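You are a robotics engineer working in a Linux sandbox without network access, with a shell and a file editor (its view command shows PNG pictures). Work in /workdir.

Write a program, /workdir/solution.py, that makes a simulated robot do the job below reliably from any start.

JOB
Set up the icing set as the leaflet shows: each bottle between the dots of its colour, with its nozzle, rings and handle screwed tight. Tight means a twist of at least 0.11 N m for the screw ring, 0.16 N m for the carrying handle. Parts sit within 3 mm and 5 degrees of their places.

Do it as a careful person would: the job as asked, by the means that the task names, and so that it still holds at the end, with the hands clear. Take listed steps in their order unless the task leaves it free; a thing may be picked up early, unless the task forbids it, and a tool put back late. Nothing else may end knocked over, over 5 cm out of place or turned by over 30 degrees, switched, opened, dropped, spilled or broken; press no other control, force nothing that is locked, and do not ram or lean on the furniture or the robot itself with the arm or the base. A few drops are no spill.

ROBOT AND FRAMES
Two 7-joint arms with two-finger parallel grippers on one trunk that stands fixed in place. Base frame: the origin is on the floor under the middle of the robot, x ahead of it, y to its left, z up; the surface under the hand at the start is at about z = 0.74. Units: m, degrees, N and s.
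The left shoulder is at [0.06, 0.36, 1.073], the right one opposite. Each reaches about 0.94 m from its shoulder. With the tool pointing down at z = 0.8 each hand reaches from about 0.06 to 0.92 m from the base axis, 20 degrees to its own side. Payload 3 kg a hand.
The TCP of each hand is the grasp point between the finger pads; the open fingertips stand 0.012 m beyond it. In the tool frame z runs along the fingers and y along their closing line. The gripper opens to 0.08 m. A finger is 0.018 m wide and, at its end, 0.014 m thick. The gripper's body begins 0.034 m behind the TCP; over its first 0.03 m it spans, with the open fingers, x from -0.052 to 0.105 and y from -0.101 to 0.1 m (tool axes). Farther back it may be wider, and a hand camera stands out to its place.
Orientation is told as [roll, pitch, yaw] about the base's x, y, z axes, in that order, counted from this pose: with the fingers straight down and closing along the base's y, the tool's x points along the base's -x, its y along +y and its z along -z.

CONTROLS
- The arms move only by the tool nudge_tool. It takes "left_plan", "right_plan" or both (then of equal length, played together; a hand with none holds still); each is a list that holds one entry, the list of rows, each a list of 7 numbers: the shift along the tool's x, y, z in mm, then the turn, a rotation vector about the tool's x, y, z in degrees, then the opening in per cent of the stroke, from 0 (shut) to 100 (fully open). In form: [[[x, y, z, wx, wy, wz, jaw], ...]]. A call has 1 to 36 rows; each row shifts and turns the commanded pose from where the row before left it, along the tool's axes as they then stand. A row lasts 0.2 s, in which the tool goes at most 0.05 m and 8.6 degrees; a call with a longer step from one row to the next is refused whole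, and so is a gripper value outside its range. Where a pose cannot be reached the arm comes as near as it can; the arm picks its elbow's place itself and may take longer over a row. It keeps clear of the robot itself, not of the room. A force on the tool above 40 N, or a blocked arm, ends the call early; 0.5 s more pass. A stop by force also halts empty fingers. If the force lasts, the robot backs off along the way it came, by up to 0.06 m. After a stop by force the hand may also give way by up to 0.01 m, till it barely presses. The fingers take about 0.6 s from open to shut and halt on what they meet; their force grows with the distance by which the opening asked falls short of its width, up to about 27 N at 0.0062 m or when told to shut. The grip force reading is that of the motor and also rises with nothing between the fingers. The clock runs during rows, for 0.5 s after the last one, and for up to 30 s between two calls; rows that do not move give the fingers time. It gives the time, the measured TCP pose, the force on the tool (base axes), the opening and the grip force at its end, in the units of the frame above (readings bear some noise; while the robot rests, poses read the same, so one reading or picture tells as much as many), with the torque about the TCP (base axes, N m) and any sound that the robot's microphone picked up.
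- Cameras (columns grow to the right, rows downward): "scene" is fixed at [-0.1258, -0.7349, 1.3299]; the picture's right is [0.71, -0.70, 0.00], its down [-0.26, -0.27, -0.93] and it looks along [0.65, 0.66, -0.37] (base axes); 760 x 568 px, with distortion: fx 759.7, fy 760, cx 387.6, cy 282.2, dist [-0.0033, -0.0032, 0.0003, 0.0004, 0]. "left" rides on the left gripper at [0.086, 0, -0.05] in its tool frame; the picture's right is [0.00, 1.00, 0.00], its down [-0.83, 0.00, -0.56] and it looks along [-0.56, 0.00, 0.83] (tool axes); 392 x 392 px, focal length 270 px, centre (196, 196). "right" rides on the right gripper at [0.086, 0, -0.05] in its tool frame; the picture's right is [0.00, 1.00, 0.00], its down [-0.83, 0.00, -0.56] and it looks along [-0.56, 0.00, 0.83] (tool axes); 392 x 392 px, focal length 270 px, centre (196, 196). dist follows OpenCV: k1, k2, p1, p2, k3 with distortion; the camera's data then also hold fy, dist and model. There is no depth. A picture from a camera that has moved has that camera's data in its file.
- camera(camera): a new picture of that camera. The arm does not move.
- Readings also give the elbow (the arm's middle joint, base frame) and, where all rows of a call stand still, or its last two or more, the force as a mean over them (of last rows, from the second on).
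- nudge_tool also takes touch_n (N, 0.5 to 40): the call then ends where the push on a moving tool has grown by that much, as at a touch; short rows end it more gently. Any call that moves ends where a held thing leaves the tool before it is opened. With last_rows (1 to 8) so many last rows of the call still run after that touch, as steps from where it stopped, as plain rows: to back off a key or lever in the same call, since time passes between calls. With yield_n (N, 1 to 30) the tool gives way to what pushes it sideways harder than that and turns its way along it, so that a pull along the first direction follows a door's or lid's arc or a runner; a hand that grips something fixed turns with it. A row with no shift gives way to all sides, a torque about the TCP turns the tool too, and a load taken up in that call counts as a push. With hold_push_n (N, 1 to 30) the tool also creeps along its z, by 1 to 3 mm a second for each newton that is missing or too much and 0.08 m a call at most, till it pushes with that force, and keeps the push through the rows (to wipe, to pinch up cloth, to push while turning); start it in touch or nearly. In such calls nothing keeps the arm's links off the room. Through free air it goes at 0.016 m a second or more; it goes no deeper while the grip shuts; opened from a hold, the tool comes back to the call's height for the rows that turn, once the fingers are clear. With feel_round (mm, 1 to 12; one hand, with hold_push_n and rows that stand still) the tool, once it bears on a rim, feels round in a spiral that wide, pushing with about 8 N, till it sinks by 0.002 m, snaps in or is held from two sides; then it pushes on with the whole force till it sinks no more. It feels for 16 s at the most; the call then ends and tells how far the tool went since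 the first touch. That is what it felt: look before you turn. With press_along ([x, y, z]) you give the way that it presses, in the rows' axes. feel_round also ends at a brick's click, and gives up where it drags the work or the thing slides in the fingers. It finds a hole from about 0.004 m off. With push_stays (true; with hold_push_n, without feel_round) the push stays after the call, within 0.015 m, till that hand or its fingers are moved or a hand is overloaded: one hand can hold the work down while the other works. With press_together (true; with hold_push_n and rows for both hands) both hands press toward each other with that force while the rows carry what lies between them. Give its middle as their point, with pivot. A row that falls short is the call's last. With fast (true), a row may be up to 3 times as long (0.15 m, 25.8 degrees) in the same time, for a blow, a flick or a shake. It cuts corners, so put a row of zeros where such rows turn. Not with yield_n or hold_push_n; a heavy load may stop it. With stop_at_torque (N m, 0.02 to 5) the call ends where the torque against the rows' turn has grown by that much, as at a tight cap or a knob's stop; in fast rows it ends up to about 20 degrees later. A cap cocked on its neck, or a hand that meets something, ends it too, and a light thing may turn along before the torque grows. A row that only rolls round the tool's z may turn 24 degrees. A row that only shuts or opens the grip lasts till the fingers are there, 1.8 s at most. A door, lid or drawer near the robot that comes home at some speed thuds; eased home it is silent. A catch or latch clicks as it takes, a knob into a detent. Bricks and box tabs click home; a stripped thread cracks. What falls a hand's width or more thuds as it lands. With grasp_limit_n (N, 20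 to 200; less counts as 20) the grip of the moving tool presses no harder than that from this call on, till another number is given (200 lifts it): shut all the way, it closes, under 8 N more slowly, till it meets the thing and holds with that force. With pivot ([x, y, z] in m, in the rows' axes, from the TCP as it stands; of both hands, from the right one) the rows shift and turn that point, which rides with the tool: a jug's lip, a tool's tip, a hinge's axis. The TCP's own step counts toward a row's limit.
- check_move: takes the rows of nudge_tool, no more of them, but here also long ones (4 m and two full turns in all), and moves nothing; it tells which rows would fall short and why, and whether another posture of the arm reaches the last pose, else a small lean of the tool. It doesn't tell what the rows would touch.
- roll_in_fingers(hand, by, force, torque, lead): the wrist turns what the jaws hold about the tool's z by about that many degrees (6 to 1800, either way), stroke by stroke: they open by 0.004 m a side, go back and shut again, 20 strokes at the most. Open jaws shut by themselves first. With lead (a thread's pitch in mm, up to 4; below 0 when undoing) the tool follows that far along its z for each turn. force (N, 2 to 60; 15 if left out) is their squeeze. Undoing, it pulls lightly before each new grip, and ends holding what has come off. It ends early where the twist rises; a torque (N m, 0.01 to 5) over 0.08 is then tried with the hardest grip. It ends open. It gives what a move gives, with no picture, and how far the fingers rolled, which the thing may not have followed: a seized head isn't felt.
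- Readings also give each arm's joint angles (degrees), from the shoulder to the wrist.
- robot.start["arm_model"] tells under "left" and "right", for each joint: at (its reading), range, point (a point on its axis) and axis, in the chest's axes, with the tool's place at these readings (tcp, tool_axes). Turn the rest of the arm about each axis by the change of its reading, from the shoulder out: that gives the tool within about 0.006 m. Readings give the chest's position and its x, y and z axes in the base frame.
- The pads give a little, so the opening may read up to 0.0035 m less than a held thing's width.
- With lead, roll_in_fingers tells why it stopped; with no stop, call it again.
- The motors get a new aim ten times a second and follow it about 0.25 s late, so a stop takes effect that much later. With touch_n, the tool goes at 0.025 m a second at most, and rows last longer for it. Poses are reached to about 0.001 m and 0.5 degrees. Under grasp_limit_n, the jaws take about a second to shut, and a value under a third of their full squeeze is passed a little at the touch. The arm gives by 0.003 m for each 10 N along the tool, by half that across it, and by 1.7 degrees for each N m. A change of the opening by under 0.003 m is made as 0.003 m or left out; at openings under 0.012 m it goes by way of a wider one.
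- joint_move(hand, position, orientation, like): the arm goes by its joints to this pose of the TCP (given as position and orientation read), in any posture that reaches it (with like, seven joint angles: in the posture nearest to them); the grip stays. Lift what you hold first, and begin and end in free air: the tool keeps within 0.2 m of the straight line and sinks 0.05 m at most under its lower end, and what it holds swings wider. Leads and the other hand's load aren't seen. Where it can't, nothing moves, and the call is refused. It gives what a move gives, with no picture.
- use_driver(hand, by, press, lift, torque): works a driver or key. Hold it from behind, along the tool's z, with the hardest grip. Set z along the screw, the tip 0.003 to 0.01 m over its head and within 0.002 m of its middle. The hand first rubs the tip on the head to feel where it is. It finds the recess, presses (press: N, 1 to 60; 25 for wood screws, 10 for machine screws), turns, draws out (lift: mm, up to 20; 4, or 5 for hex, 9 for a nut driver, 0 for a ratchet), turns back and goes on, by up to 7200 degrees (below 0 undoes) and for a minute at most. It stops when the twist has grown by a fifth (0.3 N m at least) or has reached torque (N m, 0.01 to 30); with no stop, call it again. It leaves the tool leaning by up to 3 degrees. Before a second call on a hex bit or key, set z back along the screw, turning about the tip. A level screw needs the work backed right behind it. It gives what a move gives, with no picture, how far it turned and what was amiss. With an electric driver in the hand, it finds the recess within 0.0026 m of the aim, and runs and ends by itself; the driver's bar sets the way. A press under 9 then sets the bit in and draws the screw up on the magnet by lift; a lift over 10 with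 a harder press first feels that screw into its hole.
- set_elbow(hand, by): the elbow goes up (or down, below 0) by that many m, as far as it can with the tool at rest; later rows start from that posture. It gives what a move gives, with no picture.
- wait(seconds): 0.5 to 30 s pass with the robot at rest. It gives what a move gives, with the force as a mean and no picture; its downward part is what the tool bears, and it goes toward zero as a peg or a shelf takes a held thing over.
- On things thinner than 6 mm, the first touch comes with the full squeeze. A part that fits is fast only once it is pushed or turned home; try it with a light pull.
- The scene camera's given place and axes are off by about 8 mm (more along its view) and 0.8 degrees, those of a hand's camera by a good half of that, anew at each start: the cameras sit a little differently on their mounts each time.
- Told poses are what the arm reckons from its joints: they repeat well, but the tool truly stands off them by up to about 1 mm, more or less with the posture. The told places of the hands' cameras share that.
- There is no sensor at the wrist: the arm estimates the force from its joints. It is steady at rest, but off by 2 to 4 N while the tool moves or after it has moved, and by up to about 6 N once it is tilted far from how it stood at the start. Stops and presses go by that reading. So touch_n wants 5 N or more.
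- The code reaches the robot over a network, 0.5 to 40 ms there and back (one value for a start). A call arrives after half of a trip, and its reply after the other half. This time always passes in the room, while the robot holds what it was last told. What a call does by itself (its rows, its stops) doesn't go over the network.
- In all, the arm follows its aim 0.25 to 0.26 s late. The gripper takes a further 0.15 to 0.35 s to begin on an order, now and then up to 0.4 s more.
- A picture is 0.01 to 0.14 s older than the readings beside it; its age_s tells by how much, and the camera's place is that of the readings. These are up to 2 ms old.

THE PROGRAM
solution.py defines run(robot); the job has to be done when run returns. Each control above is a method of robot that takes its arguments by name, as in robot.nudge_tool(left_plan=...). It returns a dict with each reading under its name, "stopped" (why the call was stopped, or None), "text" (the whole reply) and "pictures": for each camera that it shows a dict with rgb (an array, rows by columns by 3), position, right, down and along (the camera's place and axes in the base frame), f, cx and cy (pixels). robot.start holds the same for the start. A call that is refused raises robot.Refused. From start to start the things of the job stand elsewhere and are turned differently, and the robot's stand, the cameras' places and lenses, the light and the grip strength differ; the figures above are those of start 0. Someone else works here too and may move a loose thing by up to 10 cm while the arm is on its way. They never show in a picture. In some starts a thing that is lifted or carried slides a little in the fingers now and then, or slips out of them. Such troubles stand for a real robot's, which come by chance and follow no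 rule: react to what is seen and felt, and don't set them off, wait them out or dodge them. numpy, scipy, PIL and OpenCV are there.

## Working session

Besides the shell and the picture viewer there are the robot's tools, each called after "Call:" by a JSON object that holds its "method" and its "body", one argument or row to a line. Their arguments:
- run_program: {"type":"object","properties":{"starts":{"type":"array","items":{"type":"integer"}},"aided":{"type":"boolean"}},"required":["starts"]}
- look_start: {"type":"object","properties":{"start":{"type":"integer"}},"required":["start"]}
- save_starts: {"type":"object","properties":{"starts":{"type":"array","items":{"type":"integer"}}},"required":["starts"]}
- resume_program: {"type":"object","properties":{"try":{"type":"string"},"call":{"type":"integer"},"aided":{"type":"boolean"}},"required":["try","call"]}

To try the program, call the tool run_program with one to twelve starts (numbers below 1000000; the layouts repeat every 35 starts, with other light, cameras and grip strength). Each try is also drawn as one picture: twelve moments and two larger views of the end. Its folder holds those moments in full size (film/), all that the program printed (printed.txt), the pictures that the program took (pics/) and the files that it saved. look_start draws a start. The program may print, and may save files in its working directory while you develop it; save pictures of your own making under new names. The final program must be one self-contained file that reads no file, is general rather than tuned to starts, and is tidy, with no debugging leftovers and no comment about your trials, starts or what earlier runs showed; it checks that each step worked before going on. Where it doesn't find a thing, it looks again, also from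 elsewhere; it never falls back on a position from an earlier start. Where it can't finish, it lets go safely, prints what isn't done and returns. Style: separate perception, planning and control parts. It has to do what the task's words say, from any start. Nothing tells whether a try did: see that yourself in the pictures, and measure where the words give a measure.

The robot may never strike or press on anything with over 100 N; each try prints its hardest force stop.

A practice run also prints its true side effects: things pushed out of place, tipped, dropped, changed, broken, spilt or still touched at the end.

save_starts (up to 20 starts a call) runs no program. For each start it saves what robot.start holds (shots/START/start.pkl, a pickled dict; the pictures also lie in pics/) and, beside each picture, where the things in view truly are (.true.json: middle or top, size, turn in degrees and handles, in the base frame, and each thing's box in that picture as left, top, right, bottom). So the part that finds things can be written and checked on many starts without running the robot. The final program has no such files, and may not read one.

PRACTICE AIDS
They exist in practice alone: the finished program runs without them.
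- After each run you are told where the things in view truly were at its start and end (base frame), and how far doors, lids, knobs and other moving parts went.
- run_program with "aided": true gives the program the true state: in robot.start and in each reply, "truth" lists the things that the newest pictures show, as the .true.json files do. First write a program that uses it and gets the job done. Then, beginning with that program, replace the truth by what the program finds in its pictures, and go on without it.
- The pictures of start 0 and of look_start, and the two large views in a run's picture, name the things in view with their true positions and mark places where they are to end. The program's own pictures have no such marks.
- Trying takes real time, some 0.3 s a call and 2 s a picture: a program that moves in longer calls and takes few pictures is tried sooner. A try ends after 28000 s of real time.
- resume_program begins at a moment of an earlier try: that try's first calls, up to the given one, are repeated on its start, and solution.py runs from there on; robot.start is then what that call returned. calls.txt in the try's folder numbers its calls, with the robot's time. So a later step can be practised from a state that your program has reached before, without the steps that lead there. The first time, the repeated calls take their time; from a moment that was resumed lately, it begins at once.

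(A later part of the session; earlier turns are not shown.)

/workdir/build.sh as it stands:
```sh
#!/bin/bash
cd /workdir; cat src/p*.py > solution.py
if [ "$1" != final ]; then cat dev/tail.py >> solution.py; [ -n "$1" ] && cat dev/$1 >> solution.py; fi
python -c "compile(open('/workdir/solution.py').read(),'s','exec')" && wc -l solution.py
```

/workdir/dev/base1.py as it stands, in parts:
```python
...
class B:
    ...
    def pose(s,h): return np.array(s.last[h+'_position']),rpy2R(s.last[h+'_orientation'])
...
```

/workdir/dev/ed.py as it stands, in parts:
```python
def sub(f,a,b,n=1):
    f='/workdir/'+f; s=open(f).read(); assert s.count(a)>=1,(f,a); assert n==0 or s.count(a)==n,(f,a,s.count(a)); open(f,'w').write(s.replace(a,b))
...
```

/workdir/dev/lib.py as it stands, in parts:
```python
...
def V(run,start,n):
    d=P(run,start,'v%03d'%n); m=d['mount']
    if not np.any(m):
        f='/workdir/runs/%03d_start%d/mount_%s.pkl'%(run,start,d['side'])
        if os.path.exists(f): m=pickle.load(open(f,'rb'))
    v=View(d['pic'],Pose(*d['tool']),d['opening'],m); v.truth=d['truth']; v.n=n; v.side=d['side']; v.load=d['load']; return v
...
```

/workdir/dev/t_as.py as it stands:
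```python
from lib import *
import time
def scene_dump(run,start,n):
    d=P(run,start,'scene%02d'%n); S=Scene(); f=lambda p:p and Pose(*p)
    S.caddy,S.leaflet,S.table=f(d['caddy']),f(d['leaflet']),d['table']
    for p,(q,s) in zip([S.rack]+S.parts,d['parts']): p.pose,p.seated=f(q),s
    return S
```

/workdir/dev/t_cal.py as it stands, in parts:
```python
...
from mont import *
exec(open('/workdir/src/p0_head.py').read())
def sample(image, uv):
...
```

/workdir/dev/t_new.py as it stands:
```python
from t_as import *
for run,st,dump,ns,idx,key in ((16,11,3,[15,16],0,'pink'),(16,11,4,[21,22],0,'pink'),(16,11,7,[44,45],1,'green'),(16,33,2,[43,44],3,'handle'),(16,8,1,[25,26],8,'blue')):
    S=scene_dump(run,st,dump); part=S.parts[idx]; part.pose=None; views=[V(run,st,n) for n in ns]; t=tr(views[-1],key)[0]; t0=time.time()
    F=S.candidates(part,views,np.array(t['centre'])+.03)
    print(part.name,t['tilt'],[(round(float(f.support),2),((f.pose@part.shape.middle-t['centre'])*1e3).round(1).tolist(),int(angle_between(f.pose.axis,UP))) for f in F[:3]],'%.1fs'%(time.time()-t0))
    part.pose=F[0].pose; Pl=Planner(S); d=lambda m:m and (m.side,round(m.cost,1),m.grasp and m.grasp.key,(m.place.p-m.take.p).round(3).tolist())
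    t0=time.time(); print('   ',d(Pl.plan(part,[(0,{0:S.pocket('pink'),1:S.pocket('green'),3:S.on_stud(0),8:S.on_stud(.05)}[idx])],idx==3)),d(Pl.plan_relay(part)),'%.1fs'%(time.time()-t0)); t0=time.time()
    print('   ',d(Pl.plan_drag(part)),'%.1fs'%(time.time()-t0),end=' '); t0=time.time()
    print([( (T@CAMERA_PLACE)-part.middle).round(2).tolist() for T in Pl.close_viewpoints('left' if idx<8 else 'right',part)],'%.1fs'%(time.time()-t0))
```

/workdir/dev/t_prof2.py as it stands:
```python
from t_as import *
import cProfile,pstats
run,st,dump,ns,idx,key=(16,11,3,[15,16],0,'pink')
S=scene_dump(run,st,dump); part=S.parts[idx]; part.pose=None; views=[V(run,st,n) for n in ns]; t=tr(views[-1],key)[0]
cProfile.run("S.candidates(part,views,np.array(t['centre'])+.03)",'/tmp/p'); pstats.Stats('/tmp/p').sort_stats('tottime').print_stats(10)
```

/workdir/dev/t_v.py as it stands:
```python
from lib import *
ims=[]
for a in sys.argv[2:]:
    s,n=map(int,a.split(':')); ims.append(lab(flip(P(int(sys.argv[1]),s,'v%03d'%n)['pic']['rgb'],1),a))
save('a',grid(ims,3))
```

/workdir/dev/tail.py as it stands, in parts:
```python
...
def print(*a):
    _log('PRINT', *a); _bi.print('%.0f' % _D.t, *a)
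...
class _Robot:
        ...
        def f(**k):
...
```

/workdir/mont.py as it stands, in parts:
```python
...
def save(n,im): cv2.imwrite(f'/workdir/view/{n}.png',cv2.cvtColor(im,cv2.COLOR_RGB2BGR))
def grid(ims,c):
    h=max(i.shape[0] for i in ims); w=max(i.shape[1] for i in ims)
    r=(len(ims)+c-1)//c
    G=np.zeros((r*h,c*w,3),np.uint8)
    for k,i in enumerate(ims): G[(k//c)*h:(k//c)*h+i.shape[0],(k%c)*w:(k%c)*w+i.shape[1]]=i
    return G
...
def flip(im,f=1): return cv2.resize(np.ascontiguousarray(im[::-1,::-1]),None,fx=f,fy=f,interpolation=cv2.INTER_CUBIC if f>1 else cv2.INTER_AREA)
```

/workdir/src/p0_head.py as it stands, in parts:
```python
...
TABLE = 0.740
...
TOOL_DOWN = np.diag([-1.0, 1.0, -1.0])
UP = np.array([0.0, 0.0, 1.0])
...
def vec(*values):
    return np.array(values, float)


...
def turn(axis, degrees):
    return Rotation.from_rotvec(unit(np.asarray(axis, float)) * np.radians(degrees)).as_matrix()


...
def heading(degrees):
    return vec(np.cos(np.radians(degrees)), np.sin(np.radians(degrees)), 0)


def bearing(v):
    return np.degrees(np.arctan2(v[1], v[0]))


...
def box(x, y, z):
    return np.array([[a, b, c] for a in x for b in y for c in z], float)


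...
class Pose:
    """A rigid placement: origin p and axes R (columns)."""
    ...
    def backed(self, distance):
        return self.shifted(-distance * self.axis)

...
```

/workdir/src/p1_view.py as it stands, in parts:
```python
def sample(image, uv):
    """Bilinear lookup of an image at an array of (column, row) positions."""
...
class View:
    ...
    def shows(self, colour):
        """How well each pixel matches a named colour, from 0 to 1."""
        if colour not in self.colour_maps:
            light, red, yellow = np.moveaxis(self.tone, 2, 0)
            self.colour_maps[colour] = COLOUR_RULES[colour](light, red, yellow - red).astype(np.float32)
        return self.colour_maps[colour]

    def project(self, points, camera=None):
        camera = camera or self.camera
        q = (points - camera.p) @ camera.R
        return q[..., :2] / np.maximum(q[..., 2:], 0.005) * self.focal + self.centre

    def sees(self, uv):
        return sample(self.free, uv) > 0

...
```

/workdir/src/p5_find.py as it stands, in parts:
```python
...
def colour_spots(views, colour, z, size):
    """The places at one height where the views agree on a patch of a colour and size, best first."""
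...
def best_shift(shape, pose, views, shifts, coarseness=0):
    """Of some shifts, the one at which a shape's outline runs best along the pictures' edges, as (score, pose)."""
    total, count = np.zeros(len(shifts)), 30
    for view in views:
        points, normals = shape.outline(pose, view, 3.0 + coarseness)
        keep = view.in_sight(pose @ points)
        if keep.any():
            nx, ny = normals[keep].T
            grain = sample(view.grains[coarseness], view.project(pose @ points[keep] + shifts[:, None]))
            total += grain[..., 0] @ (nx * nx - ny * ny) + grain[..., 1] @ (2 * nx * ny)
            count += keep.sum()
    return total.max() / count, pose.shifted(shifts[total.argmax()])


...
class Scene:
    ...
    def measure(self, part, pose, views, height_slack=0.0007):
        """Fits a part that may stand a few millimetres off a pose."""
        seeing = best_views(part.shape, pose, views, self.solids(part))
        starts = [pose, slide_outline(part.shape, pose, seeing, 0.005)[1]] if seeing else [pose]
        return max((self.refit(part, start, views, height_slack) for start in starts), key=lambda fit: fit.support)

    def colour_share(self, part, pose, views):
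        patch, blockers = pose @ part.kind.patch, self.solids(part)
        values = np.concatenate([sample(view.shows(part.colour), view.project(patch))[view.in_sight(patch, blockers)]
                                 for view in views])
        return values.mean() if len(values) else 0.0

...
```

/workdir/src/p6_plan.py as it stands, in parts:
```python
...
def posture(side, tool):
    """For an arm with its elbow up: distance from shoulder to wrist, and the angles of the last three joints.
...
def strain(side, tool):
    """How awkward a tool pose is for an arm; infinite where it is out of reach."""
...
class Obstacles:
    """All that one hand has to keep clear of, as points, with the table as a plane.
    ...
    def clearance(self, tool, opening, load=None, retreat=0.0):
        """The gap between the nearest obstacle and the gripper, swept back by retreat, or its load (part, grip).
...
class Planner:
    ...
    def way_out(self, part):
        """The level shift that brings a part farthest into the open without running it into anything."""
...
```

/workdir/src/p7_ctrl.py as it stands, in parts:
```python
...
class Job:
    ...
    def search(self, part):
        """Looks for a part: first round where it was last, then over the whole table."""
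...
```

```bash
cd /workdir/dev; python - <<'E'
from ed import *
sub('src/p0_head.py','return np.array([[a, b, c] for a in x for b in y for c in z], float)','return np.stack(np.meshgrid(x, y, z, indexing="ij"), -1).reshape(-1, 3).astype(float)')
sub('src/p5_find.py','''            nx, ny = normals[keep].T
            grain = sample(view.grains[coarseness], view.project(pose @ points[keep] + shifts[:, None]))
            total += grain[..., 0] @ (nx * nx - ny * ny) + grain[..., 1] @ (2 * nx * ny)
''','''            nx, ny = normals[keep].T
            grain = view.sample_shifted(view.grains[coarseness], pose @ points[keep], shifts)
            total += grain.reshape(len(shifts), -1) @ np.float32(np.c_[nx * nx - ny * ny, 2 * nx * ny]).ravel()
''')
sub('src/p1_view.py','''    def sees(self, uv):''','''    def sample_shifted(self, image, points, shifts):
        """Looks up an image at the places of some points (columns) under each of some shifts (rows)."""
        points, shifts = (np.float32(v @ self.camera.R).T for v in (points - self.camera.p, shifts))
        x, y, z = (shift[:, None] + point for shift, point in zip(shifts, points))
        scale = np.float32(self.focal) / np.maximum(z, 0.005)
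        column, row = np.float32(self.centre)
        return cv2.remap(image, x * scale + column, y * scale + row, cv2.INTER_LINEAR, borderMode=cv2.BORDER_REPLICATE)

    def sees(self, uv):''')
E
python t_prof2.py | tail -14 | cut -c1-150; python t_new.py | grep -v "^  "
```

```text
   ncalls  tottime  percall  cumtime  percall filename:lineno(function)
     4878    1.701    0.000    1.701    0.000 {remap}
     2351    1.152    0.000    4.913    0.002 /workdir/src/p2_shapes.py:57(outline)
    25729    0.798    0.000    0.798    0.000 /workdir/src/p1_view.py:95(project)
     9140    0.601    0.000    0.601    0.000 /workdir/src/p1_view.py:103(<genexpr>)
     1147    0.548    0.000    8.821    0.008 /workdir/src/p5_find.py:96(best_shift)
     2285    0.541    0.000    2.701    0.001 /workdir/src/p1_view.py:100(sample_shifted)
    37631    0.466    0.000    0.513    0.000 /workdir/src/p0_head.py:105(__matmul__)
    28436    0.441    0.000    0.441    0.000 {method 'reduce' of 'numpy.ufunc' objects}
       24    0.340    0.014    0.340    0.014 {filter2D}


pink bottle 40 [(0.81, [-0.4, 2.3, 0.3], 39), (0.54, [-1.1, 2.5, -5.8], 123), (0.53, [-12.8, 1.8, -9.9], 130)] 10.5s
pink bottle 40 [(0.85, [0.3, 2.1, -0.5], 40), (0.67, [1.5, 2.2, -0.2], 50), (0.49, [-14.4, 1.3, -6.0], 139)] 12.9s
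green bottle 90 [(0.82, [-0.9, 1.0, 0.1], 89), (0.77, [-0.7, 0.9, -0.1], 89), (0.77, [-0.7, 0.9, -0.1], 89)] 11.5s
handle 23 [(0.66, [-1.8, 3.0, -2.6], 18), (0.61, [-4.0, 2.0, -2.8], 18), (0.58, [-7.3, 7.6, -5.2], 12)] 19.4s
blue nozzle 0 [(0.94, [-0.1, -2.0, 0.1], 0), (0.74, [2.1, -1.7, -6.4], 0), (0.23, [-0.0, -10.5, -7.0], 0)] 0.5s
```

```bash
cd /workdir; ./build.sh x_drop.py
```

```text
2229 solution.py
```

Call:
{"method": "run_program", "body": {
  "starts": [12,14,15,16],
  "aided": true
}}

```text
start 12: the program ran to its end; ended at 736 s after 368 calls; force stops 0; side effects: none; picture: runs/017_start12/film.png
truly, at the start (base frame, m): marble caddy middle [0.501, 0.269, 0.764], turned -89.0 degrees; chocolate icing bottle middle [0.514, 0.542, 0.789], turned -103.0 degrees; silver star nozzle middle [0.669, -0.083, 0.767], turned -101.0 degrees; pink icing bottle middle [0.624, 0.475, 0.789], turned 172.0 degrees; gold round nozzle middle [0.691, 0.025, 0.767], turned -101.0 degrees; green icing bottle middle [0.641, 0.308, 0.789], turned -108.0 degrees; blue leaf nozzle middle [0.68, -0.029, 0.767], turned -101.0 degrees; screw ring middle [0.48, 0.125, 0.747], turned -121.0 degrees; screw ring middle [0.585, 0.049, 0.747], turned -177.0 degrees; screw ring middle [0.589, -0.027, 0.747], turned 171.0 degrees; carrying handle middle [0.658, -0.139, 0.824], turned -101.0 degrees; nozzle rack middle [0.674, -0.058, 0.753], turned -101.0 degrees; icing set leaflet middle [0.836, 0.361, 0.873], turned -99.0 degrees
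truly, at the end (base frame, m): marble caddy middle [0.501, 0.269, 0.764], turned -89.0 degrees; chocolate icing bottle middle [0.528, 0.318, 0.799], turned 151.0 degrees; silver star nozzle middle [0.529, 0.317, 0.861], turned -122.0 degrees; pink icing bottle middle [0.446, 0.268, 0.799], turned 91.0 degrees; gold round nozzle middle [0.447, 0.268, 0.861], turned -82.0 degrees; green icing bottle middle [0.531, 0.221, 0.799], turned 31.0 degrees; blue leaf nozzle middle [0.531, 0.222, 0.861], turned -36.0 degrees; screw ring middle [0.49, 0.136, 0.747], turned -117.0 degrees; screw ring middle [0.531, 0.221, 0.852], turned -163.0 degrees; screw ring middle [0.528, 0.318, 0.852], turned -158.0 degrees; carrying handle middle [0.501, 0.269, 0.85], turned -68.0 degrees
736 Not done: ring pink.
sim 736 real 893 calls 368 views 91

start 14: the program ran to its end; ended at 1223 s after 570 calls; force stops 0; side effects: none; picture: runs/017_start14/film.png
truly, at the start (base frame, m): marble caddy middle [0.516, 0.118, 0.764], turned 2.0 degrees; chocolate icing bottle middle [0.64, 0.421, 0.789], turned -9.0 degrees; silver star nozzle middle [0.684, -0.127, 0.767], turned -89.0 degrees; pink icing bottle middle [0.678, 0.181, 0.789], turned -86.0 degrees; gold round nozzle middle [0.681, -0.017, 0.767], turned -89.0 degrees; green icing bottle middle [0.671, 0.262, 0.789], turned -116.0 degrees; blue leaf nozzle middle [0.683, -0.072, 0.767], turned -89.0 degrees; screw ring middle [0.52, -0.047, 0.747], turned -133.0 degrees; screw ring middle [0.528, -0.155, 0.747], turned -100.0 degrees; screw ring middle [0.57, -0.238, 0.747], turned -117.0 degrees; carrying handle middle [0.685, -0.185, 0.824], turned -89.0 degrees; nozzle rack middle [0.683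, -0.102, 0.753], turned -89.0 degrees; icing set leaflet middle [0.857, 0.129, 0.873], turned -92.0 degrees
truly, at the end (base frame, m): marble caddy middle [0.516, 0.118, 0.764], turned 2.0 degrees; chocolate icing bottle middle [0.466, 0.145, 0.799], turned -28.0 degrees; silver star nozzle middle [0.659, -0.094, 0.774], turned -92.0 degrees; pink icing bottle middle [0.707, 0.153, 0.762], turned -74.0 degrees; gold round nozzle middle [0.681, -0.017, 0.767], turned -89.0 degrees; green icing bottle middle [0.563, 0.148, 0.799], turned -148.0 degrees; blue leaf nozzle middle [0.563, 0.148, 0.861], turned -39.0 degrees; screw ring middle [0.563, 0.148, 0.852], turned -123.0 degrees; screw ring middle [0.528, -0.155, 0.747], turned -100.0 degrees; screw ring middle [0.57, -0.238, 0.747], turned -117.0 degrees; carrying handle middle [0.516, 0.118, 0.85], turned -42.0 degrees
1223 Not done: pink bottle; gold nozzle; silver nozzle; ring pink; ring chocolate.
sim 1223 real 1484 calls 570 views 161

start 15: the program ran to its end; ended at 1199 s after 553 calls; force stops 0; side effects: none; picture: runs/017_start15/film.png
truly, at the start (base frame, m): marble caddy middle [0.719, 0.113, 0.764], turned 2.0 degrees; chocolate icing bottle middle [0.69, 0.407, 0.789], turned 46.0 degrees; silver star nozzle middle [0.814, -0.201, 0.767], turned -79.0 degrees; pink icing bottle middle [0.771, 0.316, 0.789], turned -93.0 degrees; gold round nozzle middle [0.793, -0.093, 0.767], turned -79.0 degrees; green icing bottle middle [0.656, 0.32, 0.789], turned 179.0 degrees; blue leaf nozzle middle [0.804, -0.147, 0.767], turned -79.0 degrees; screw ring middle [0.698, -0.045, 0.747], turned 0.0 degrees; screw ring middle [0.631, -0.079, 0.747], turned -116.0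 degrees; screw ring middle [0.592, -0.155, 0.747], turned -103.0 degrees; carrying handle middle [0.826, -0.257, 0.824], turned -79.0 degrees
truly, at the end (base frame, m): marble caddy middle [0.719, 0.113, 0.764], turned 2.0 degrees; chocolate icing bottle middle [0.673, 0.372, 0.768], turned 12.0 degrees; silver star nozzle middle [0.814, -0.201, 0.767], turned -79.0 degrees; pink icing bottle middle [0.756, 0.308, 0.762], turned 164.0 degrees; gold round nozzle middle [0.793, -0.093, 0.767], turned -79.0 degrees; green icing bottle middle [0.766, 0.143, 0.799], turned -58.0 degrees; blue leaf nozzle middle [0.766, 0.143, 0.861], turned 43.0 degrees; screw ring middle [0.766, 0.143, 0.852], turned 89.0 degrees; screw ring middle [0.631, -0.079, 0.747], turned -116.0 degrees; screw ring middle [0.592, -0.155, 0.747], turned -103.0 degrees; carrying handle middle [0.719, 0.113, 0.85], turned 62.0 degrees
1199 Not done: pink bottle; chocolate bottle; gold nozzle; silver nozzle; ring pink; ring chocolate.
sim 1199 real 1401 calls 553 views 151

start 16: the program ran to its end; ended at 582 s after 290 calls; force stops 0; side effects: none; picture: runs/017_start16/film.png
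truly, at the start (base frame, m): marble caddy middle [0.553, 0.073, 0.764], turned -113.0 degrees; chocolate icing bottle middle [0.663, 0.365, 0.789], turned -85.0 degrees; silver star nozzle middle [0.831, -0.209, 0.767], turned -69.0 degrees; pink icing bottle middle [0.769, 0.173, 0.789], turned 167.0 degrees; gold round nozzle middle [0.791, -0.107, 0.767], turned -69.0 degrees; green icing bottle middle [0.768, 0.274, 0.789], turned 56.0 degrees; blue leaf nozzle middle [0.811, -0.158, 0.767], turned -69.0 degrees; screw ring middle [0.717, -0.014, 0.747], turned 142.0 degrees; screw ring middle [0.599, -0.214, 0.747], turned -84.0 degrees; screw ring middle [0.698, -0.258, 0.747], turned -68.0 degrees; carrying handle middle [0.852, -0.263, 0.824], turned -69.0 degrees; icing set leaflet middle [0.951, 0.167, 0.873], turned -87.0 degrees; nozzle rack middle [0.822, -0.186, 0.753], turned -69.0 degrees
truly, at the end (base frame, m): marble caddy middle [0.553, 0.073, 0.764], turned -113.0 degrees; chocolate icing bottle middle [0.598, 0.107, 0.799], turned 127.0 degrees; silver star nozzle middle [0.598, 0.106, 0.861], turned 154.0 degrees; pink icing bottle middle [0.502, 0.095, 0.799], turned -113.0 degrees; gold round nozzle middle [0.503, 0.095, 0.861], turned -111.0 degrees; green icing bottle middle [0.56, 0.018, 0.799], turned 7.0 degrees; blue leaf nozzle middle [0.896, -0.225, 0.749], turned -152.0 degrees; screw ring middle [0.502, 0.095, 0.852], turned 164.0 degrees; screw ring middle [0.598, 0.107, 0.852], turned -58.0 degrees; screw ring middle [0.698, -0.258, 0.747], turned -68.0 degrees; carrying handle middle [0.553, 0.073, 0.85], turned -54.0 degrees
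582 Not done: blue nozzle; ring green.
sim 582 real 710 calls 290 views 73
```

```bash
cd /workdir; cat > S <<'E'
#!/bin/bash
# S run : short story of every start of a run
for d in /workdir/runs/$(printf %03d $1)_start*; do [ -n "$2" ] && [ "${d##*start}" != "$2" ] && continue; echo "## ${d##*/}"; python3 - $d <<'P'
import sys,re
out=[];last=None
for l in open(sys.argv[1]+'/log.txt'):
    t=l[:6].strip(); r=l[7:].strip(); s=None
    if r.startswith('DROP'): s='\n'+t+' '+r[:r.index(' at')].replace('after ',''); wait=r.split()[-7] if 0 else None
    elif r.startswith('STEP'): s=r[5:].replace('tries ','t') if not re.search(r'ok tries [01] ',r) else None
    elif r.startswith('PRINT Setback') and 'dropped' not in r: s='!'+t+' '+re.sub(r'stopped in row \d+ \(\w+ hand\): |; the commanded.*','',r[15:])[:44]
    elif re.match(r'(--|==) (relay|drag|hand_over|put_aside|resume)',r): s=r.split()[1]
    elif r.startswith('find') and float(t)>40:
        m=re.search(r'\| (\S+) at .*? tilt (\S+)(?: err (\[.*?\]) tilt (\d+))?',r)
        s='f:none' if not m else 'f%s/%.0f(%s,e%.0f)'%(m[1][1:],float(m[2]),m[4],sum(x*x for x in eval(m[3] or '[0]'))**.5)
    elif 'Traceback' in r or 'set_e' in r or 'WRIST' in r: s=r[:5] if 'set_e' not in r else 'elbow'
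    if s and s!=last: out.append(s); last=s
print(' '.join(out))
P
done
E
chmod +x S; ./S 17 | cut -c1-700
```

```text
## 017_start12

66.6 DROP pink bottle 0.037 f.92/0(0,e2) f.88/0(0,e1) pink bottle ok t2 115s 
127.3 DROP green bottle 0.049 f.81/91(90,e0) f.83/90(90,e0) relay f.82/91(90,e1) f.85/90(90,e1) relay elbow WRIST elbow green bottle ok t2 136s 
268.7 DROP chocolate bottle 0.138 f.80/0(0,e1) f.83/0(0,e1) chocolate bottle ok t2 64s 
362.4 DROP blue nozzle 0.066 f.90/0(0,e2) f.80/0(0,e1) blue nozzle ok t2 64s 
430.9 DROP silver nozzle 0.118 f.83/0(0,e1) f.75/0(0,e3) silver nozzle ok t2 94s 
518.7 DROP ring 0.043 f.71/0(0,e1) f.84/0(0,e1) ring pink skipped t1 51s 
568.8 DROP ring 0.096 f.84/0(0,e1) elbow f.90/0(0,e1) ring green ok t2 70s 
668.9 DROP handle 0.002 f.73/0(0,e2) f.79/0(0,e1) handle ok t2 78s
## 017_start14

65.1 DROP pink bottle 0.084 f.80/91(90,e2) f.87/90(90,e2) drag f.88/88(90,e2) f.89/90(90,e2) drag f.91/89(90,e2) f.85/89(90,e2) drag f.89/89(90,e2) f.86/90(90,e2) drag f.90/88(90,e1) f.90/90(90,e2) drag f.90/88(90,e2) f.86/89(90,e2) drag f.90/89(90,e2) f.84/90(90,e2) drag f.90/88(90,e1) f.84/90(90,e2) drag f.90/88(90,e2) f.84/90(90,e2) drag !313.4 the pink bottle could not be brought within  f.88/90(90,e2) f.87/90(90,e2) drag f.88/89(90,e2) f.91/90(90,e2) drag f.89/89(90,e2) f.85/90(90,e2) drag f.91/89(90,e2) f.88/90(90,e2) drag f.90/89(90,e2) f.89/90(90,e2) drag f.88/89(90,e2) f.84/90(90,e2) drag f.88/90(90,e2) drag f.91/88(90,e2) f.84/90(90,e2) drag f.87/88(90,e3) f.84/90(90,e2) drag !547.
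564.5 DROP green bottle 0.081 f.89/89(90,e1) f.77/89(90,e2) drag f.83/90(90,e1) f.80/89(90,e2) drag f.80/92(90,e1) f.78/89(90,e1) drag f.79/92(90,e1) f.77/89(90,e2) drag f.81/90(90,e2) f.80/89(90,e2) drag f.79/90(90,e1) f.76/89(90,e2) drag f.83/93(90,e1) f.75/89(90,e2) relay f.87/90(90,e0) f.82/89(90,e0) relay WRIST elbow green bottle ok t2 335s gold nozzle skipped t0 0s elbow 
927.0 DROP blue nozzle 0.025 f.89/0(0,e1) f.76/0(0,e1) elbow blue nozzle ok t2 65s relay elbow 
997.5 DROP handle 0.053 f.55/148(0,e160) f.75/0(0,e1) f.85/0(0,e0) f.66/0(0,e1) elbow 
1068.7 DROP silver nozzle 0.114 elbow f.63/24(0,e146) f.82/0(0,e37) elbow f.74/0(0,e0) relay !1150.6 no way was found to take the silver nozzle. silver nozzle FAILED t4 177s ring pink skipped t0 0s elbow ring chocolate skipped t0 0s
## 017_start15

63.8 DROP pink bottle 0.134 f.93/91(90,e1) f.86/90(90,e1) drag f.84/90(90,e1) f.82/90(90,e2) drag f.93/90(90,e0) f.88/91(90,e1) drag f.92/89(90,e1) f.88/90(90,e1) drag f.93/90(90,e1) f.83/90(90,e1) drag f.94/89(90,e1) f.83/90(90,e1) drag f.93/90(90,e1) f.82/90(90,e2) drag f.83/88(90,e1) f.89/89(90,e1) drag f.89/90(90,e1) f.87/89(90,e1) drag !335.4 the pink bottle could not be brought within  f.87/89(90,e1) pink bottle FAILED t2 345s 
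358.7 DROP green bottle 0.105 f.85/89(90,e1) f.80/89(90,e1) relay !403.3 the held thing left the tool f.88/91(90,e1) f.81/90(90,e1) relay elbow green bottle ok t3 134s 
491.7 DROP chocolate bottle 0.103 f.79/0(0,e0) f.86/0(0,e1) !528.4 the held thing left the tool f.81/90(90,e1) f.82/89(90,e1) drag f.80/90(90,e1) f.74/89(90,e1) drag f.80/89(90,e1) f.82/90(90,e1) drag f.80/90(90,e1) f.74/89(90,e1) drag f.80/90(90,e1) f.87/90(90,e2) drag f.81/90(90,e1) f.84/90(90,e2) drag f.80/90(90,e1) f.85/90(90,e1) drag f.81/90(90,e1) f.84/89(90,e1) drag f.81/90(90,e1) f.82/89(90,e1) drag !859.6 the chocolate bottle could not be brought wi f.82/90(90,e1) chocolate bottle FAILED t3 386s gold nozzle skipped t0 0s relay elbow 
893.4 DROP blue nozzle 0.057 f.94/0(0,e1) f.81/0(0,e2) relay !931.6 the held thing left the tool elbow f.86/105(105,e0) f.79/106(105,e1) relay hand_over elbow blue nozzle ok t3 158s silver nozzle skipped t0 0s ring pink skipped t0 0s 
1036.4 DROP ring 0.116 f.94/0(0,e1) f.86/0(0,e1) ring green ok t2 67s ring chocolate skipped t0 0s relay elbow 
1110.6 DROP handle 0.104 f.59/87(87,e4) f.66/88(87,e0) relay handle ok t2 104s
## 017_start16

105.8 DROP chocolate bottle 0.053 f.76/0(0,e1) f.90/0(0,e1) chocolate bottle ok t2 59s 
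172.1 DROP gold nozzle 0.101 f.80/0(0,e1) gold nozzle ok t2 60s 
225.5 DROP blue nozzle 0.089 f.69/95(105,e2) f.79/103(105,e1) relay 
270.6 DROP handle 0.110 f.81/0(0,e2) drag !283.4 no way was found to take the blue nozzle. f.85/106(105,e1) f.79/103(105,e1) drag !304.6 no way was found to take the blue nozzle. f.75/106(105,e1) blue nozzle FAILED t4 101s 
334.5 DROP silver nozzle 0.087 f.41/53(105,e244) f.53/96(105,e2) f.66/104(105,e1) relay hand_over elbow silver nozzle ok t2 141s ring green skipped t0 0s 
496.8 DROP ring 0.048 f.86/0(0,e1) f.94/0(0,e1) elbow ring chocolate ok t2 56s f.81/0(0,e1)
```

```bash
cd /workdir; ./L 17 14 75 135 170 | grep -v refit | head -32; cd dev; python t_v.py 17 14:17 14:18 15:17 15:18 14:102 14:103
```

```text
 76.7 #39 nudge l 10 [0.5601,0.1106,0.9746] [0.0,19.0,-62.0] F [-1.6,0.2,0.6] op 0.08 
 76.7 find pink bottle [13,14] 6.5s | 0.80 at [0.7053,0.1642,0.7642] tilt 90.8 err [0.3,0.2,2.2] tilt 90 yaw 1.1 | 0.80 at [0.7053,0.1642,0.7643] tilt 90.8 err [0.3,0.2,2
 76.7 == search_caddy
 85.6 #41 nudge l 10 [0.5025,0.1189,0.9737] [-0.0,19.0,-3.0] F [-1.6,-1.5,0.4] op 0.08 
 88.2 #43 nudge l 10 [0.5097,0.129,0.9748] [-0.0,19.0,-63.0] F [-1.3,-1.0,-1.1] op 0.08 
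 88.2 caddy sup 0.82 seen 1.00 [-0.1,0.4,1.0] [0.5153,0.1186,0.7417] turn 0.0
 88.2 caddy sup 0.82 seen 1.00 [-0.1,0.4,1.0] [0.5153,0.1186,0.7417] turn 0.0
 88.2 caddy sup 0.82 seen 1.00 [-0.0,0.0,0.1] [0.5153,0.1186,0.7418] turn 0.0
 88.2 caddy sup 0.82 seen 1.00 [-0.0,0.0,0.1] [0.5153,0.1186,0.7418] turn 0.0
 88.2 == seat_bottle pink
 88.2 DUMP 2 inspect
 88.2 -- inspect pink bottle
 90.7 #45 nudge l 7 [0.6825,0.2003,0.9014] [-0.0,-1.0,-57.0] F [-2.5,-1.3,0.1] op 0.08 
 94.1 #47 nudge l 14 [0.669,0.1407,0.9015] [-0.0,-1.0,33.0] F [-1.3,-0.1,-0.1] op 0.08 
 94.1 find pink bottle [17,18] 1.4s | 0.87 at [0.7049,0.1639,0.7643] tilt 89.8 err [-0.1,-0.1,2.3] tilt 90 yaw 7.0 | 0.87 at [0.7049,0.1639,0.7644] tilt 89.8 err [-0.1,-0
 94.1 plan pink bottle 0.0s None
 94.1 plan pink bottle 0.0s None
 94.1 plan pink bottle 0.0s None
 94.1 plan pink bottle 0.0s None
 94.1 plan pink bottle 0.0s None
 94.1 plan pink bottle 0.0s None
 94.1 plan pink bottle 0.0s None
 94.1 plan pink bottle 0.0s None
 94.1 plan pink bottle 0.0s None
 94.1 DUMP 3 drag
 94.1 -- drag pink bottle
 99.6 #49 nudge l 10 [0.7315,0.1518,0.8944] [4.0,12.0,-30.0] F [-1.8,-2.5,-0.3] op 0.0 
 100.9 #50 nudge l 4 [0.7188,0.1643,0.8114] [3.0,12.0,-30.0] F [-1.5,-0.6,1.0] op 0.0 
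 102.6 #51 nudge l 7 {touch_n: 5} [0.7175,0.1649,0.7994] [3.0,11.0,-30.0] F [-1.0,-1.4,1.6] op 0.0 STOP stopped in row 6 (left hand): TOUCH 
 107.4 #52 nudge l 21 {touch_n: 15} [0.702,0.1062,0.7991] [3.0,11.0,-30.0] F [-0.4,-0.6,0.8] op 0.0 
 108.7 #53 nudge l 4 [0.7166,0.0914,0.897] [3.0,11.0,-30.0] F [-1.8,0.1,-0.1] op 0.0 
 108.7 DUMP 4 search
```

View /workdir/view/a.png

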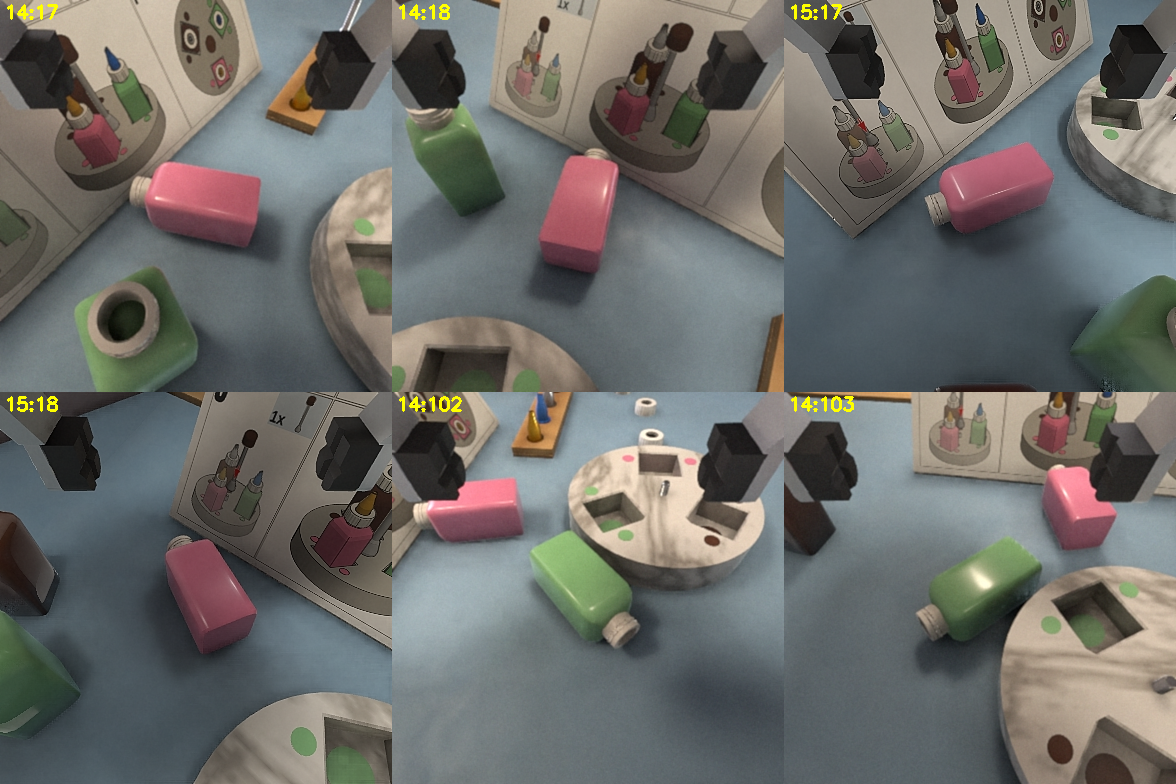

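```bash
cd /workdir; ./L 17 16 225 306 150 | grep -E "DUMP|find|handover|plan .*\(|PRINT|DROP" | cut -c1-150| head -24; ./L 17 14 997 1155 150 | grep -E "DUMP|find|handover|plan |PRINT|DROP|TRUE" | cut -c1-170 | uniq | head -40; ./L 17 12 518 570 170 | grep -E "find|refit|PRINT|==" | head -14
```

```text
 225.5 DROP blue nozzle after 0.089 at [0.811,-0.158,0.891]
 227.2 PRINT Setback: dropped blue nozzle.
 230.6 DUMP 5 search
 235.8 find blue nozzle [35,36] 5.7s | 0.69 at [0.8954,-0.2238,0.7509] tilt 95.0 err [-0.6,1.2,1.9] tilt 105 | 0.67 at [0.8951,-0.2238,0.7514] tilt 88
 235.8 DUMP 6 inspect
 248.6 find blue nozzle [37,38] 0.9s | 0.79 at [0.8955,-0.2242,0.7493] tilt 102.8 err [-0.5,0.8,0.3] tilt 105 | 0.78 at [0.8955,-0.2242,0.7496] tilt 9
 248.6 handover blue nozzle 0.5s None
 248.6 plan handle 0.4s (right,cost 1.21,[0.131,10.0,0.05,0.0],[0.854,-0.263,0.885],[0.68,-7.47,54.64,-138.19],[0.4,-0.1,0.871],[0.36,-13.21,36.17,-39
 248.6 DUMP 7 relay
 270.6 DROP handle after 0.110 at [0.74,-0.223,0.93]
 272.3 PRINT Setback: dropped handle.
 276.0 DUMP 8 search
 283.4 find handle [40,41] 3.6s | 0.81 at [0.7325,-0.2185,0.8094] tilt 0.1 err [1.5,0.5,-0.6] tilt 0 | 0.28 at [0.7685,-0.1444,0.7649] tilt 79.2 err [
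 283.4 handover blue nozzle 0.5s None
 283.4 DUMP 9 drag
 283.4 PRINT Setback: no way was found to take the blue nozzle.
 283.4 DUMP 10 search
 298.5 find blue nozzle [42,43] 0.5s | 0.85 at [0.8965,-0.2244,0.7492] tilt 106.0 err [0.5,0.6,0.2] tilt 105 | 0.33 at [0.9019,-0.2324,0.7606] tilt 0.
 298.5 DUMP 11 inspect
 304.6 find blue nozzle [44,45] 0.6s | 0.79 at [0.896,-0.2244,0.7498] tilt 103.4 err [0.0,0.6,0.8] tilt 105 | 0.78 at [0.896,-0.2244,0.7498] tilt 103.
 304.6 handover blue nozzle 0.3s None
 304.6 DUMP 12 drag
 304.6 PRINT Setback: no way was found to take the blue nozzle.
 304.6 DUMP 13 search
 997.5 DROP handle after 0.053 at [0.628,-0.167,0.931]
 999.2 PRINT Setback: dropped handle.
1002.9 DUMP 83 search
1005.9 TRUE carrying handle [0.628,-0.168,0.81] yaw -85.0 tilt 0 was [0.685,-0.185,0.824]
1008.5 find silver nozzle [143,144] 6.7s | 0.55 at [0.5692,-0.2376,0.7589] tilt 148.3 err [-114.8,-110.6,-8.1] tilt 0 | 0.53 at [0.5687,-0.2389,0.7611
1008.5 find handle [143,144] 8.0s | 0.75 at [0.6286,-0.1676,0.8088] tilt 0.1 err [0.6,0.4,-1.2] tilt 0 | 0.72 at [0.6289,-0.1675,0.8077] tilt 0.2 err 
1008.5 DUMP 84 search
1028.8 find silver nozzle [145,146] 2.1s | 0.85 at [0.684,-0.1272,0.7674] tilt 0.0 err [-0.0,-0.2,0.4] tilt 0 | 0.85 at [0.684,-0.1272,0.7674] tilt 0.
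1028.8 DUMP 85 inspect
1038.4 find silver nozzle [147,148] 7.8s | 0.66 at [0.6835,-0.1277,0.7671] tilt 0.1 err [-0.5,-0.7,0.1] tilt 0 | 0.65 at [0.6835,-0.1276,0.7671] tilt 
1038.4 plan silver nozzle 4.3s (right,cost 3.08,[0.0252,-21.0,0.034,0.0],[0.683,-0.128,0.772],[0.65,10.53,67.43,-157.76],[0.467,0.145,0.867],[0.56,31.
1068.7 DROP silver nozzle after 0.114 at [0.66,-0.098,0.902]
1070.5 PRINT Setback: dropped silver nozzle.
1074.0 DUMP 86 search
1079.2 TRUE silver star nozzle [0.659,-0.094,0.774] yaw -92.0 tilt 0 was [0.684,-0.127,0.767]
1083.7 find silver nozzle [150,151] 8.4s | 0.63 at [0.5205,-0.049,0.7671] tilt 23.5 err [-138.5,45.0,-6.9] tilt 0 | 0.56 at [0.5214,-0.0485,0.7643] ti
1083.7 DUMP 87 inspect
1097.9 find silver nozzle [152,153] 2.0s | 0.82 at [0.6917,-0.1041,0.7602] tilt 0.0 err [32.7,-10.1,-13.8] tilt 0 | 0.54 at [0.6815,-0.1178,0.7624] ti
1097.9 plan silver nozzle 4.8s None
1097.9 plan silver nozzle 4.9s None
1097.9 DUMP 88 inspect
1116.5 find handle [154,155] 10.7s | 0.74 at [0.6279,-0.1679,0.8102] tilt 0.2 err [-0.1,0.1,0.2] tilt 0 | 0.74 at [0.6279,-0.1679,0.8101] tilt 0.2 err
1116.5 plan handle 0.7s (right,cost 0.91,[0.131,0.0,0.05,0.0],[0.628,-0.168,0.871],[0.51,-0.03,39.09,-47.24],[0.4,-0.1,0.871],[0.34,0.0,26.39,-42.59])
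1116.5 DUMP 89 relay
1143.8 TRUE carrying handle [0.4,-0.1,0.851] yaw -71.0 tilt 0 was [0.628,-0.168,0.81]
1150.6 plan silver nozzle 4.7s None
1150.6 plan silver nozzle 4.6s None
1150.6 PRINT Setback: no way was found to take the silver nozzle.
1150.6 plan silver nozzle 4.6s None
1150.6 plan silver nozzle 4.5s None
1150.6 PRINT Setback: no way was found to take the silver nozzle.
1150.6 plan ring 0.2s (right,cost 0.22,[0.015,0.0,0.047,0.0],[0.52,-0.048,0.755],[0.48,0.16,22.17,-45.12],[0.562,0.148,0.86],[0.63,-0.0,50.75,-44.7])
 520.4 PRINT Setback: dropped ring.
 524.9 == search ring
 534.5 refit ring [70,71] sup 0.86 seen 0.77 moved [-0.5,0.8,-0.2] at [0.5892,-0.0258,0.7462] tilt 0.0 err [0.2,1.2,-0.8] tilt 0
 534.5 refit ring [70,71] sup 0.77 seen 1.00 moved [-0.3,1.0,-0.4] at [0.5857,0.0503,0.7453] tilt 0.0 err [0.7,1.3,-1.7] tilt 0
 534.5 find ring [70,71] 6.9s | 0.71 at [0.4902,0.1369,0.7459] tilt 0.0 err [0.2,0.9,-1.1] tilt 0 | 0.52 at [0.491,0.1371,0.7482] tilt 180.0 err [1.0,1.1,1.2] tilt 0
 534.5 == search_caddy
 546.4 refit pink bottle [72,73] sup 0.86 seen 0.48 moved [0.3,0.7,0.5] at [0.4462,0.269,0.799] tilt 0.2 err [0.2,1.0,-0.0] tilt 0 yaw 0.7
 546.4 refit gold nozzle [72,73] sup 0.02 seen 0.11 moved [-0.3,1.6,-0.0] at [0.4464,0.2686,0.8604] tilt 0.0 err [-0.6,0.6,-0.6] tilt 0
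 546.4 refit green bottle [72,73] sup 0.74 seen 0.33 moved [1.3,-0.1,0.2] at [0.5311,0.2222,0.7981] tilt 0.3 err [1.1,0.2,-0.9] tilt 0 yaw 1.0
 546.4 refit blue nozzle [72,73] sup 0.82 seen 0.61 moved [1.2,-1.0,0.4] at [0.5311,0.2215,0.8603] tilt 0.0 err [1.1,0.5,-0.7] tilt 0
 546.4 refit chocolate bottle [72,73] sup 0.67 seen 0.29 moved [1.7,0.9,-0.6] at [0.5291,0.3189,0.7988] tilt 0.2 err [1.1,0.9,-0.2] tilt 0 yaw 0.4
 546.4 refit silver nozzle [72,73] sup 0.57 seen 0.59 moved [1.4,-0.1,-0.2] at [0.53,0.3186,0.8618] tilt 0.0 err [1.0,0.6,0.8] tilt 0
 546.4 == search gold nozzle
 552.4 refit ring [74,75] sup 0.91 seen 0.66 moved [1.0,0.3,-0.5] at [0.587,0.0496,0.7452] tilt 0.0 err [2.0,0.6,-1.8] tilt 0
```

```bash
cd /workdir/dev; python t_v.py 17 14:143 14:144 14:150 14:151 14:152 14:153 12:72 12:73 16:37
```

```text
(no output)
```

View /workdir/view/a.png

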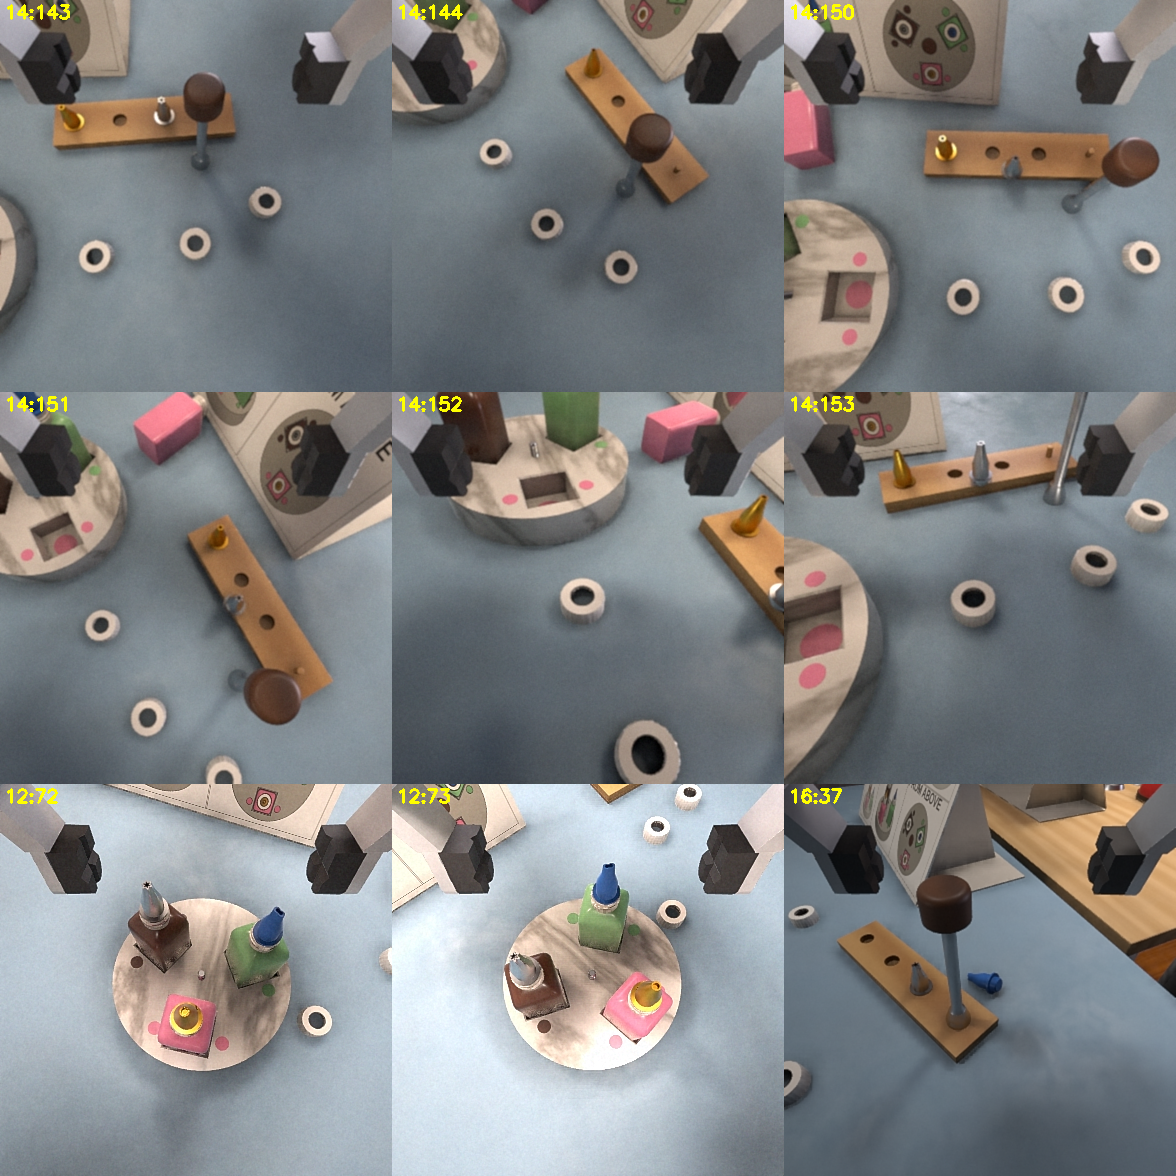

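```bash
cd /workdir/dev; cat > t_d1.py <<'E'
from t_as import *
S=scene_dump(17,16,9); part=S.parts[8]; Pl=Planner(S); print(part.name,part.middle,part.pose.axis,S.rack.pose.p,bearing(S.rack.pose.R[:,0]),Pl.way_out(part))
top=part.middle+.009*UP
for lean in (0,12,24,36,45,55):
    o=[(strain('right',Pose(top,turn(heading(t),lean)@turn(UP,y)@TOOL_DOWN).backed(.011)),t,y) for t in range(0,360,45) for y in range(0,360,30)]
    c,t,y=min(o); T=Pose(top,turn(heading(t),lean)@turn(UP,y)@TOOL_DOWN).backed(.011); print(lean,round(c,2),t,y,np.round(posture('right',T),2),[(y,round(Obstacles(S,'right',part).clearance(Pose(top,turn(heading(t),lean)@turn(UP,y)@TOOL_DOWN).backed(.011),0,retreat=.1),3)) for c,tt,y in sorted(o) if tt==t and c<9])
S=scene_dump(17,14,86); part=S.parts[9]; part.pose=None; views=[V(17,14,n) for n in (150,151)]; tp=Pose(vec(.659,-.094,.754))
f=S.measure(part,tp,views); print('true',f.support,f.seen,S.colour_share(part,f.pose,views))
sp=colour_spots(views,'silver',TABLE+.014+.018,.01); d=np.linalg.norm(sp[:,:2]-tp.p[:2],axis=1); print(d.argmin(),d.min(),len(sp))
save('a',grid([flip((np.dstack([v.shows('silver')]*3)*255).astype(np.uint8),1) for v in views+[V(17,14,153)]],3))
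E
python t_d1.py
```

```text
blue nozzle [ 0.89680622 -0.22619553  0.74982806] [-0.53070162  0.81792965 -0.22214158] [ 0.82339098 -0.1859898   0.73997097] 111.78325263246987 [0.03       0.05196152 0.        ]
0 inf 0 0 [ 0.77 -0.   70.68  9.08] []
12 inf 0 0 [ 0.76 12.76 69.32  2.07] []
24 0.62 270 60 [  0.7   -7.94  28.68 -44.45] [(60, np.float64(-0.008)), (90, np.float64(-0.013)), (30, np.float64(-0.008)), (120, np.float64(-0.008)), (0, np.float64(-0.019)), (150, np.float64(-0.005)), (330, np.float64(-0.02)), (180, np.float64(-0.007)), (300, np.float64(-0.008)), (210, np.float64(-0.008)), (270, np.float64(-0.013))]
36 0.59 315 0 [  0.69  47.04  29.5  -30.18] [(0, np.float64(-0.013)), (30, np.float64(-0.016)), (330, np.float64(-0.011)), (60, np.float64(-0.016)), (300, np.float64(-0.011)), (90, np.float64(-0.013)), (270, np.float64(-0.005)), (120, np.float64(-0.011)), (240, np.float64(0.001)), (150, np.float64(-0.011))]
45 0.67 315 0 [  0.69  70.11  27.49 -51.62] [(0, np.float64(-0.031)), (330, np.float64(-0.028)), (30, np.float64(-0.035)), (300, np.float64(-0.028)), (60, np.float64(-0.035)), (270, np.float64(-0.021)), (90, np.float64(-0.031)), (240, np.float64(-0.005)), (120, np.float64(-0.028)), (210, np.float64(-0.002)), (150, np.float64(-0.028))]
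55 0.78 315 330 [  0.69  91.18  30.55 -40.77] [(330, np.float64(-0.046)), (0, np.float64(-0.049)), (300, np.float64(-0.046)), (30, np.float64(-0.054)), (270, np.float64(-0.038)), (60, np.float64(-0.054)), (240, np.float64(-0.01)), (90, np.float64(-0.049)), (210, np.float64(-0.01)), (120, np.float64(-0.046)), (180, np.float64(-0.038))]
true 0.5137622054874157 1.0 0.20471701
14 0.017691806012953656 53
```

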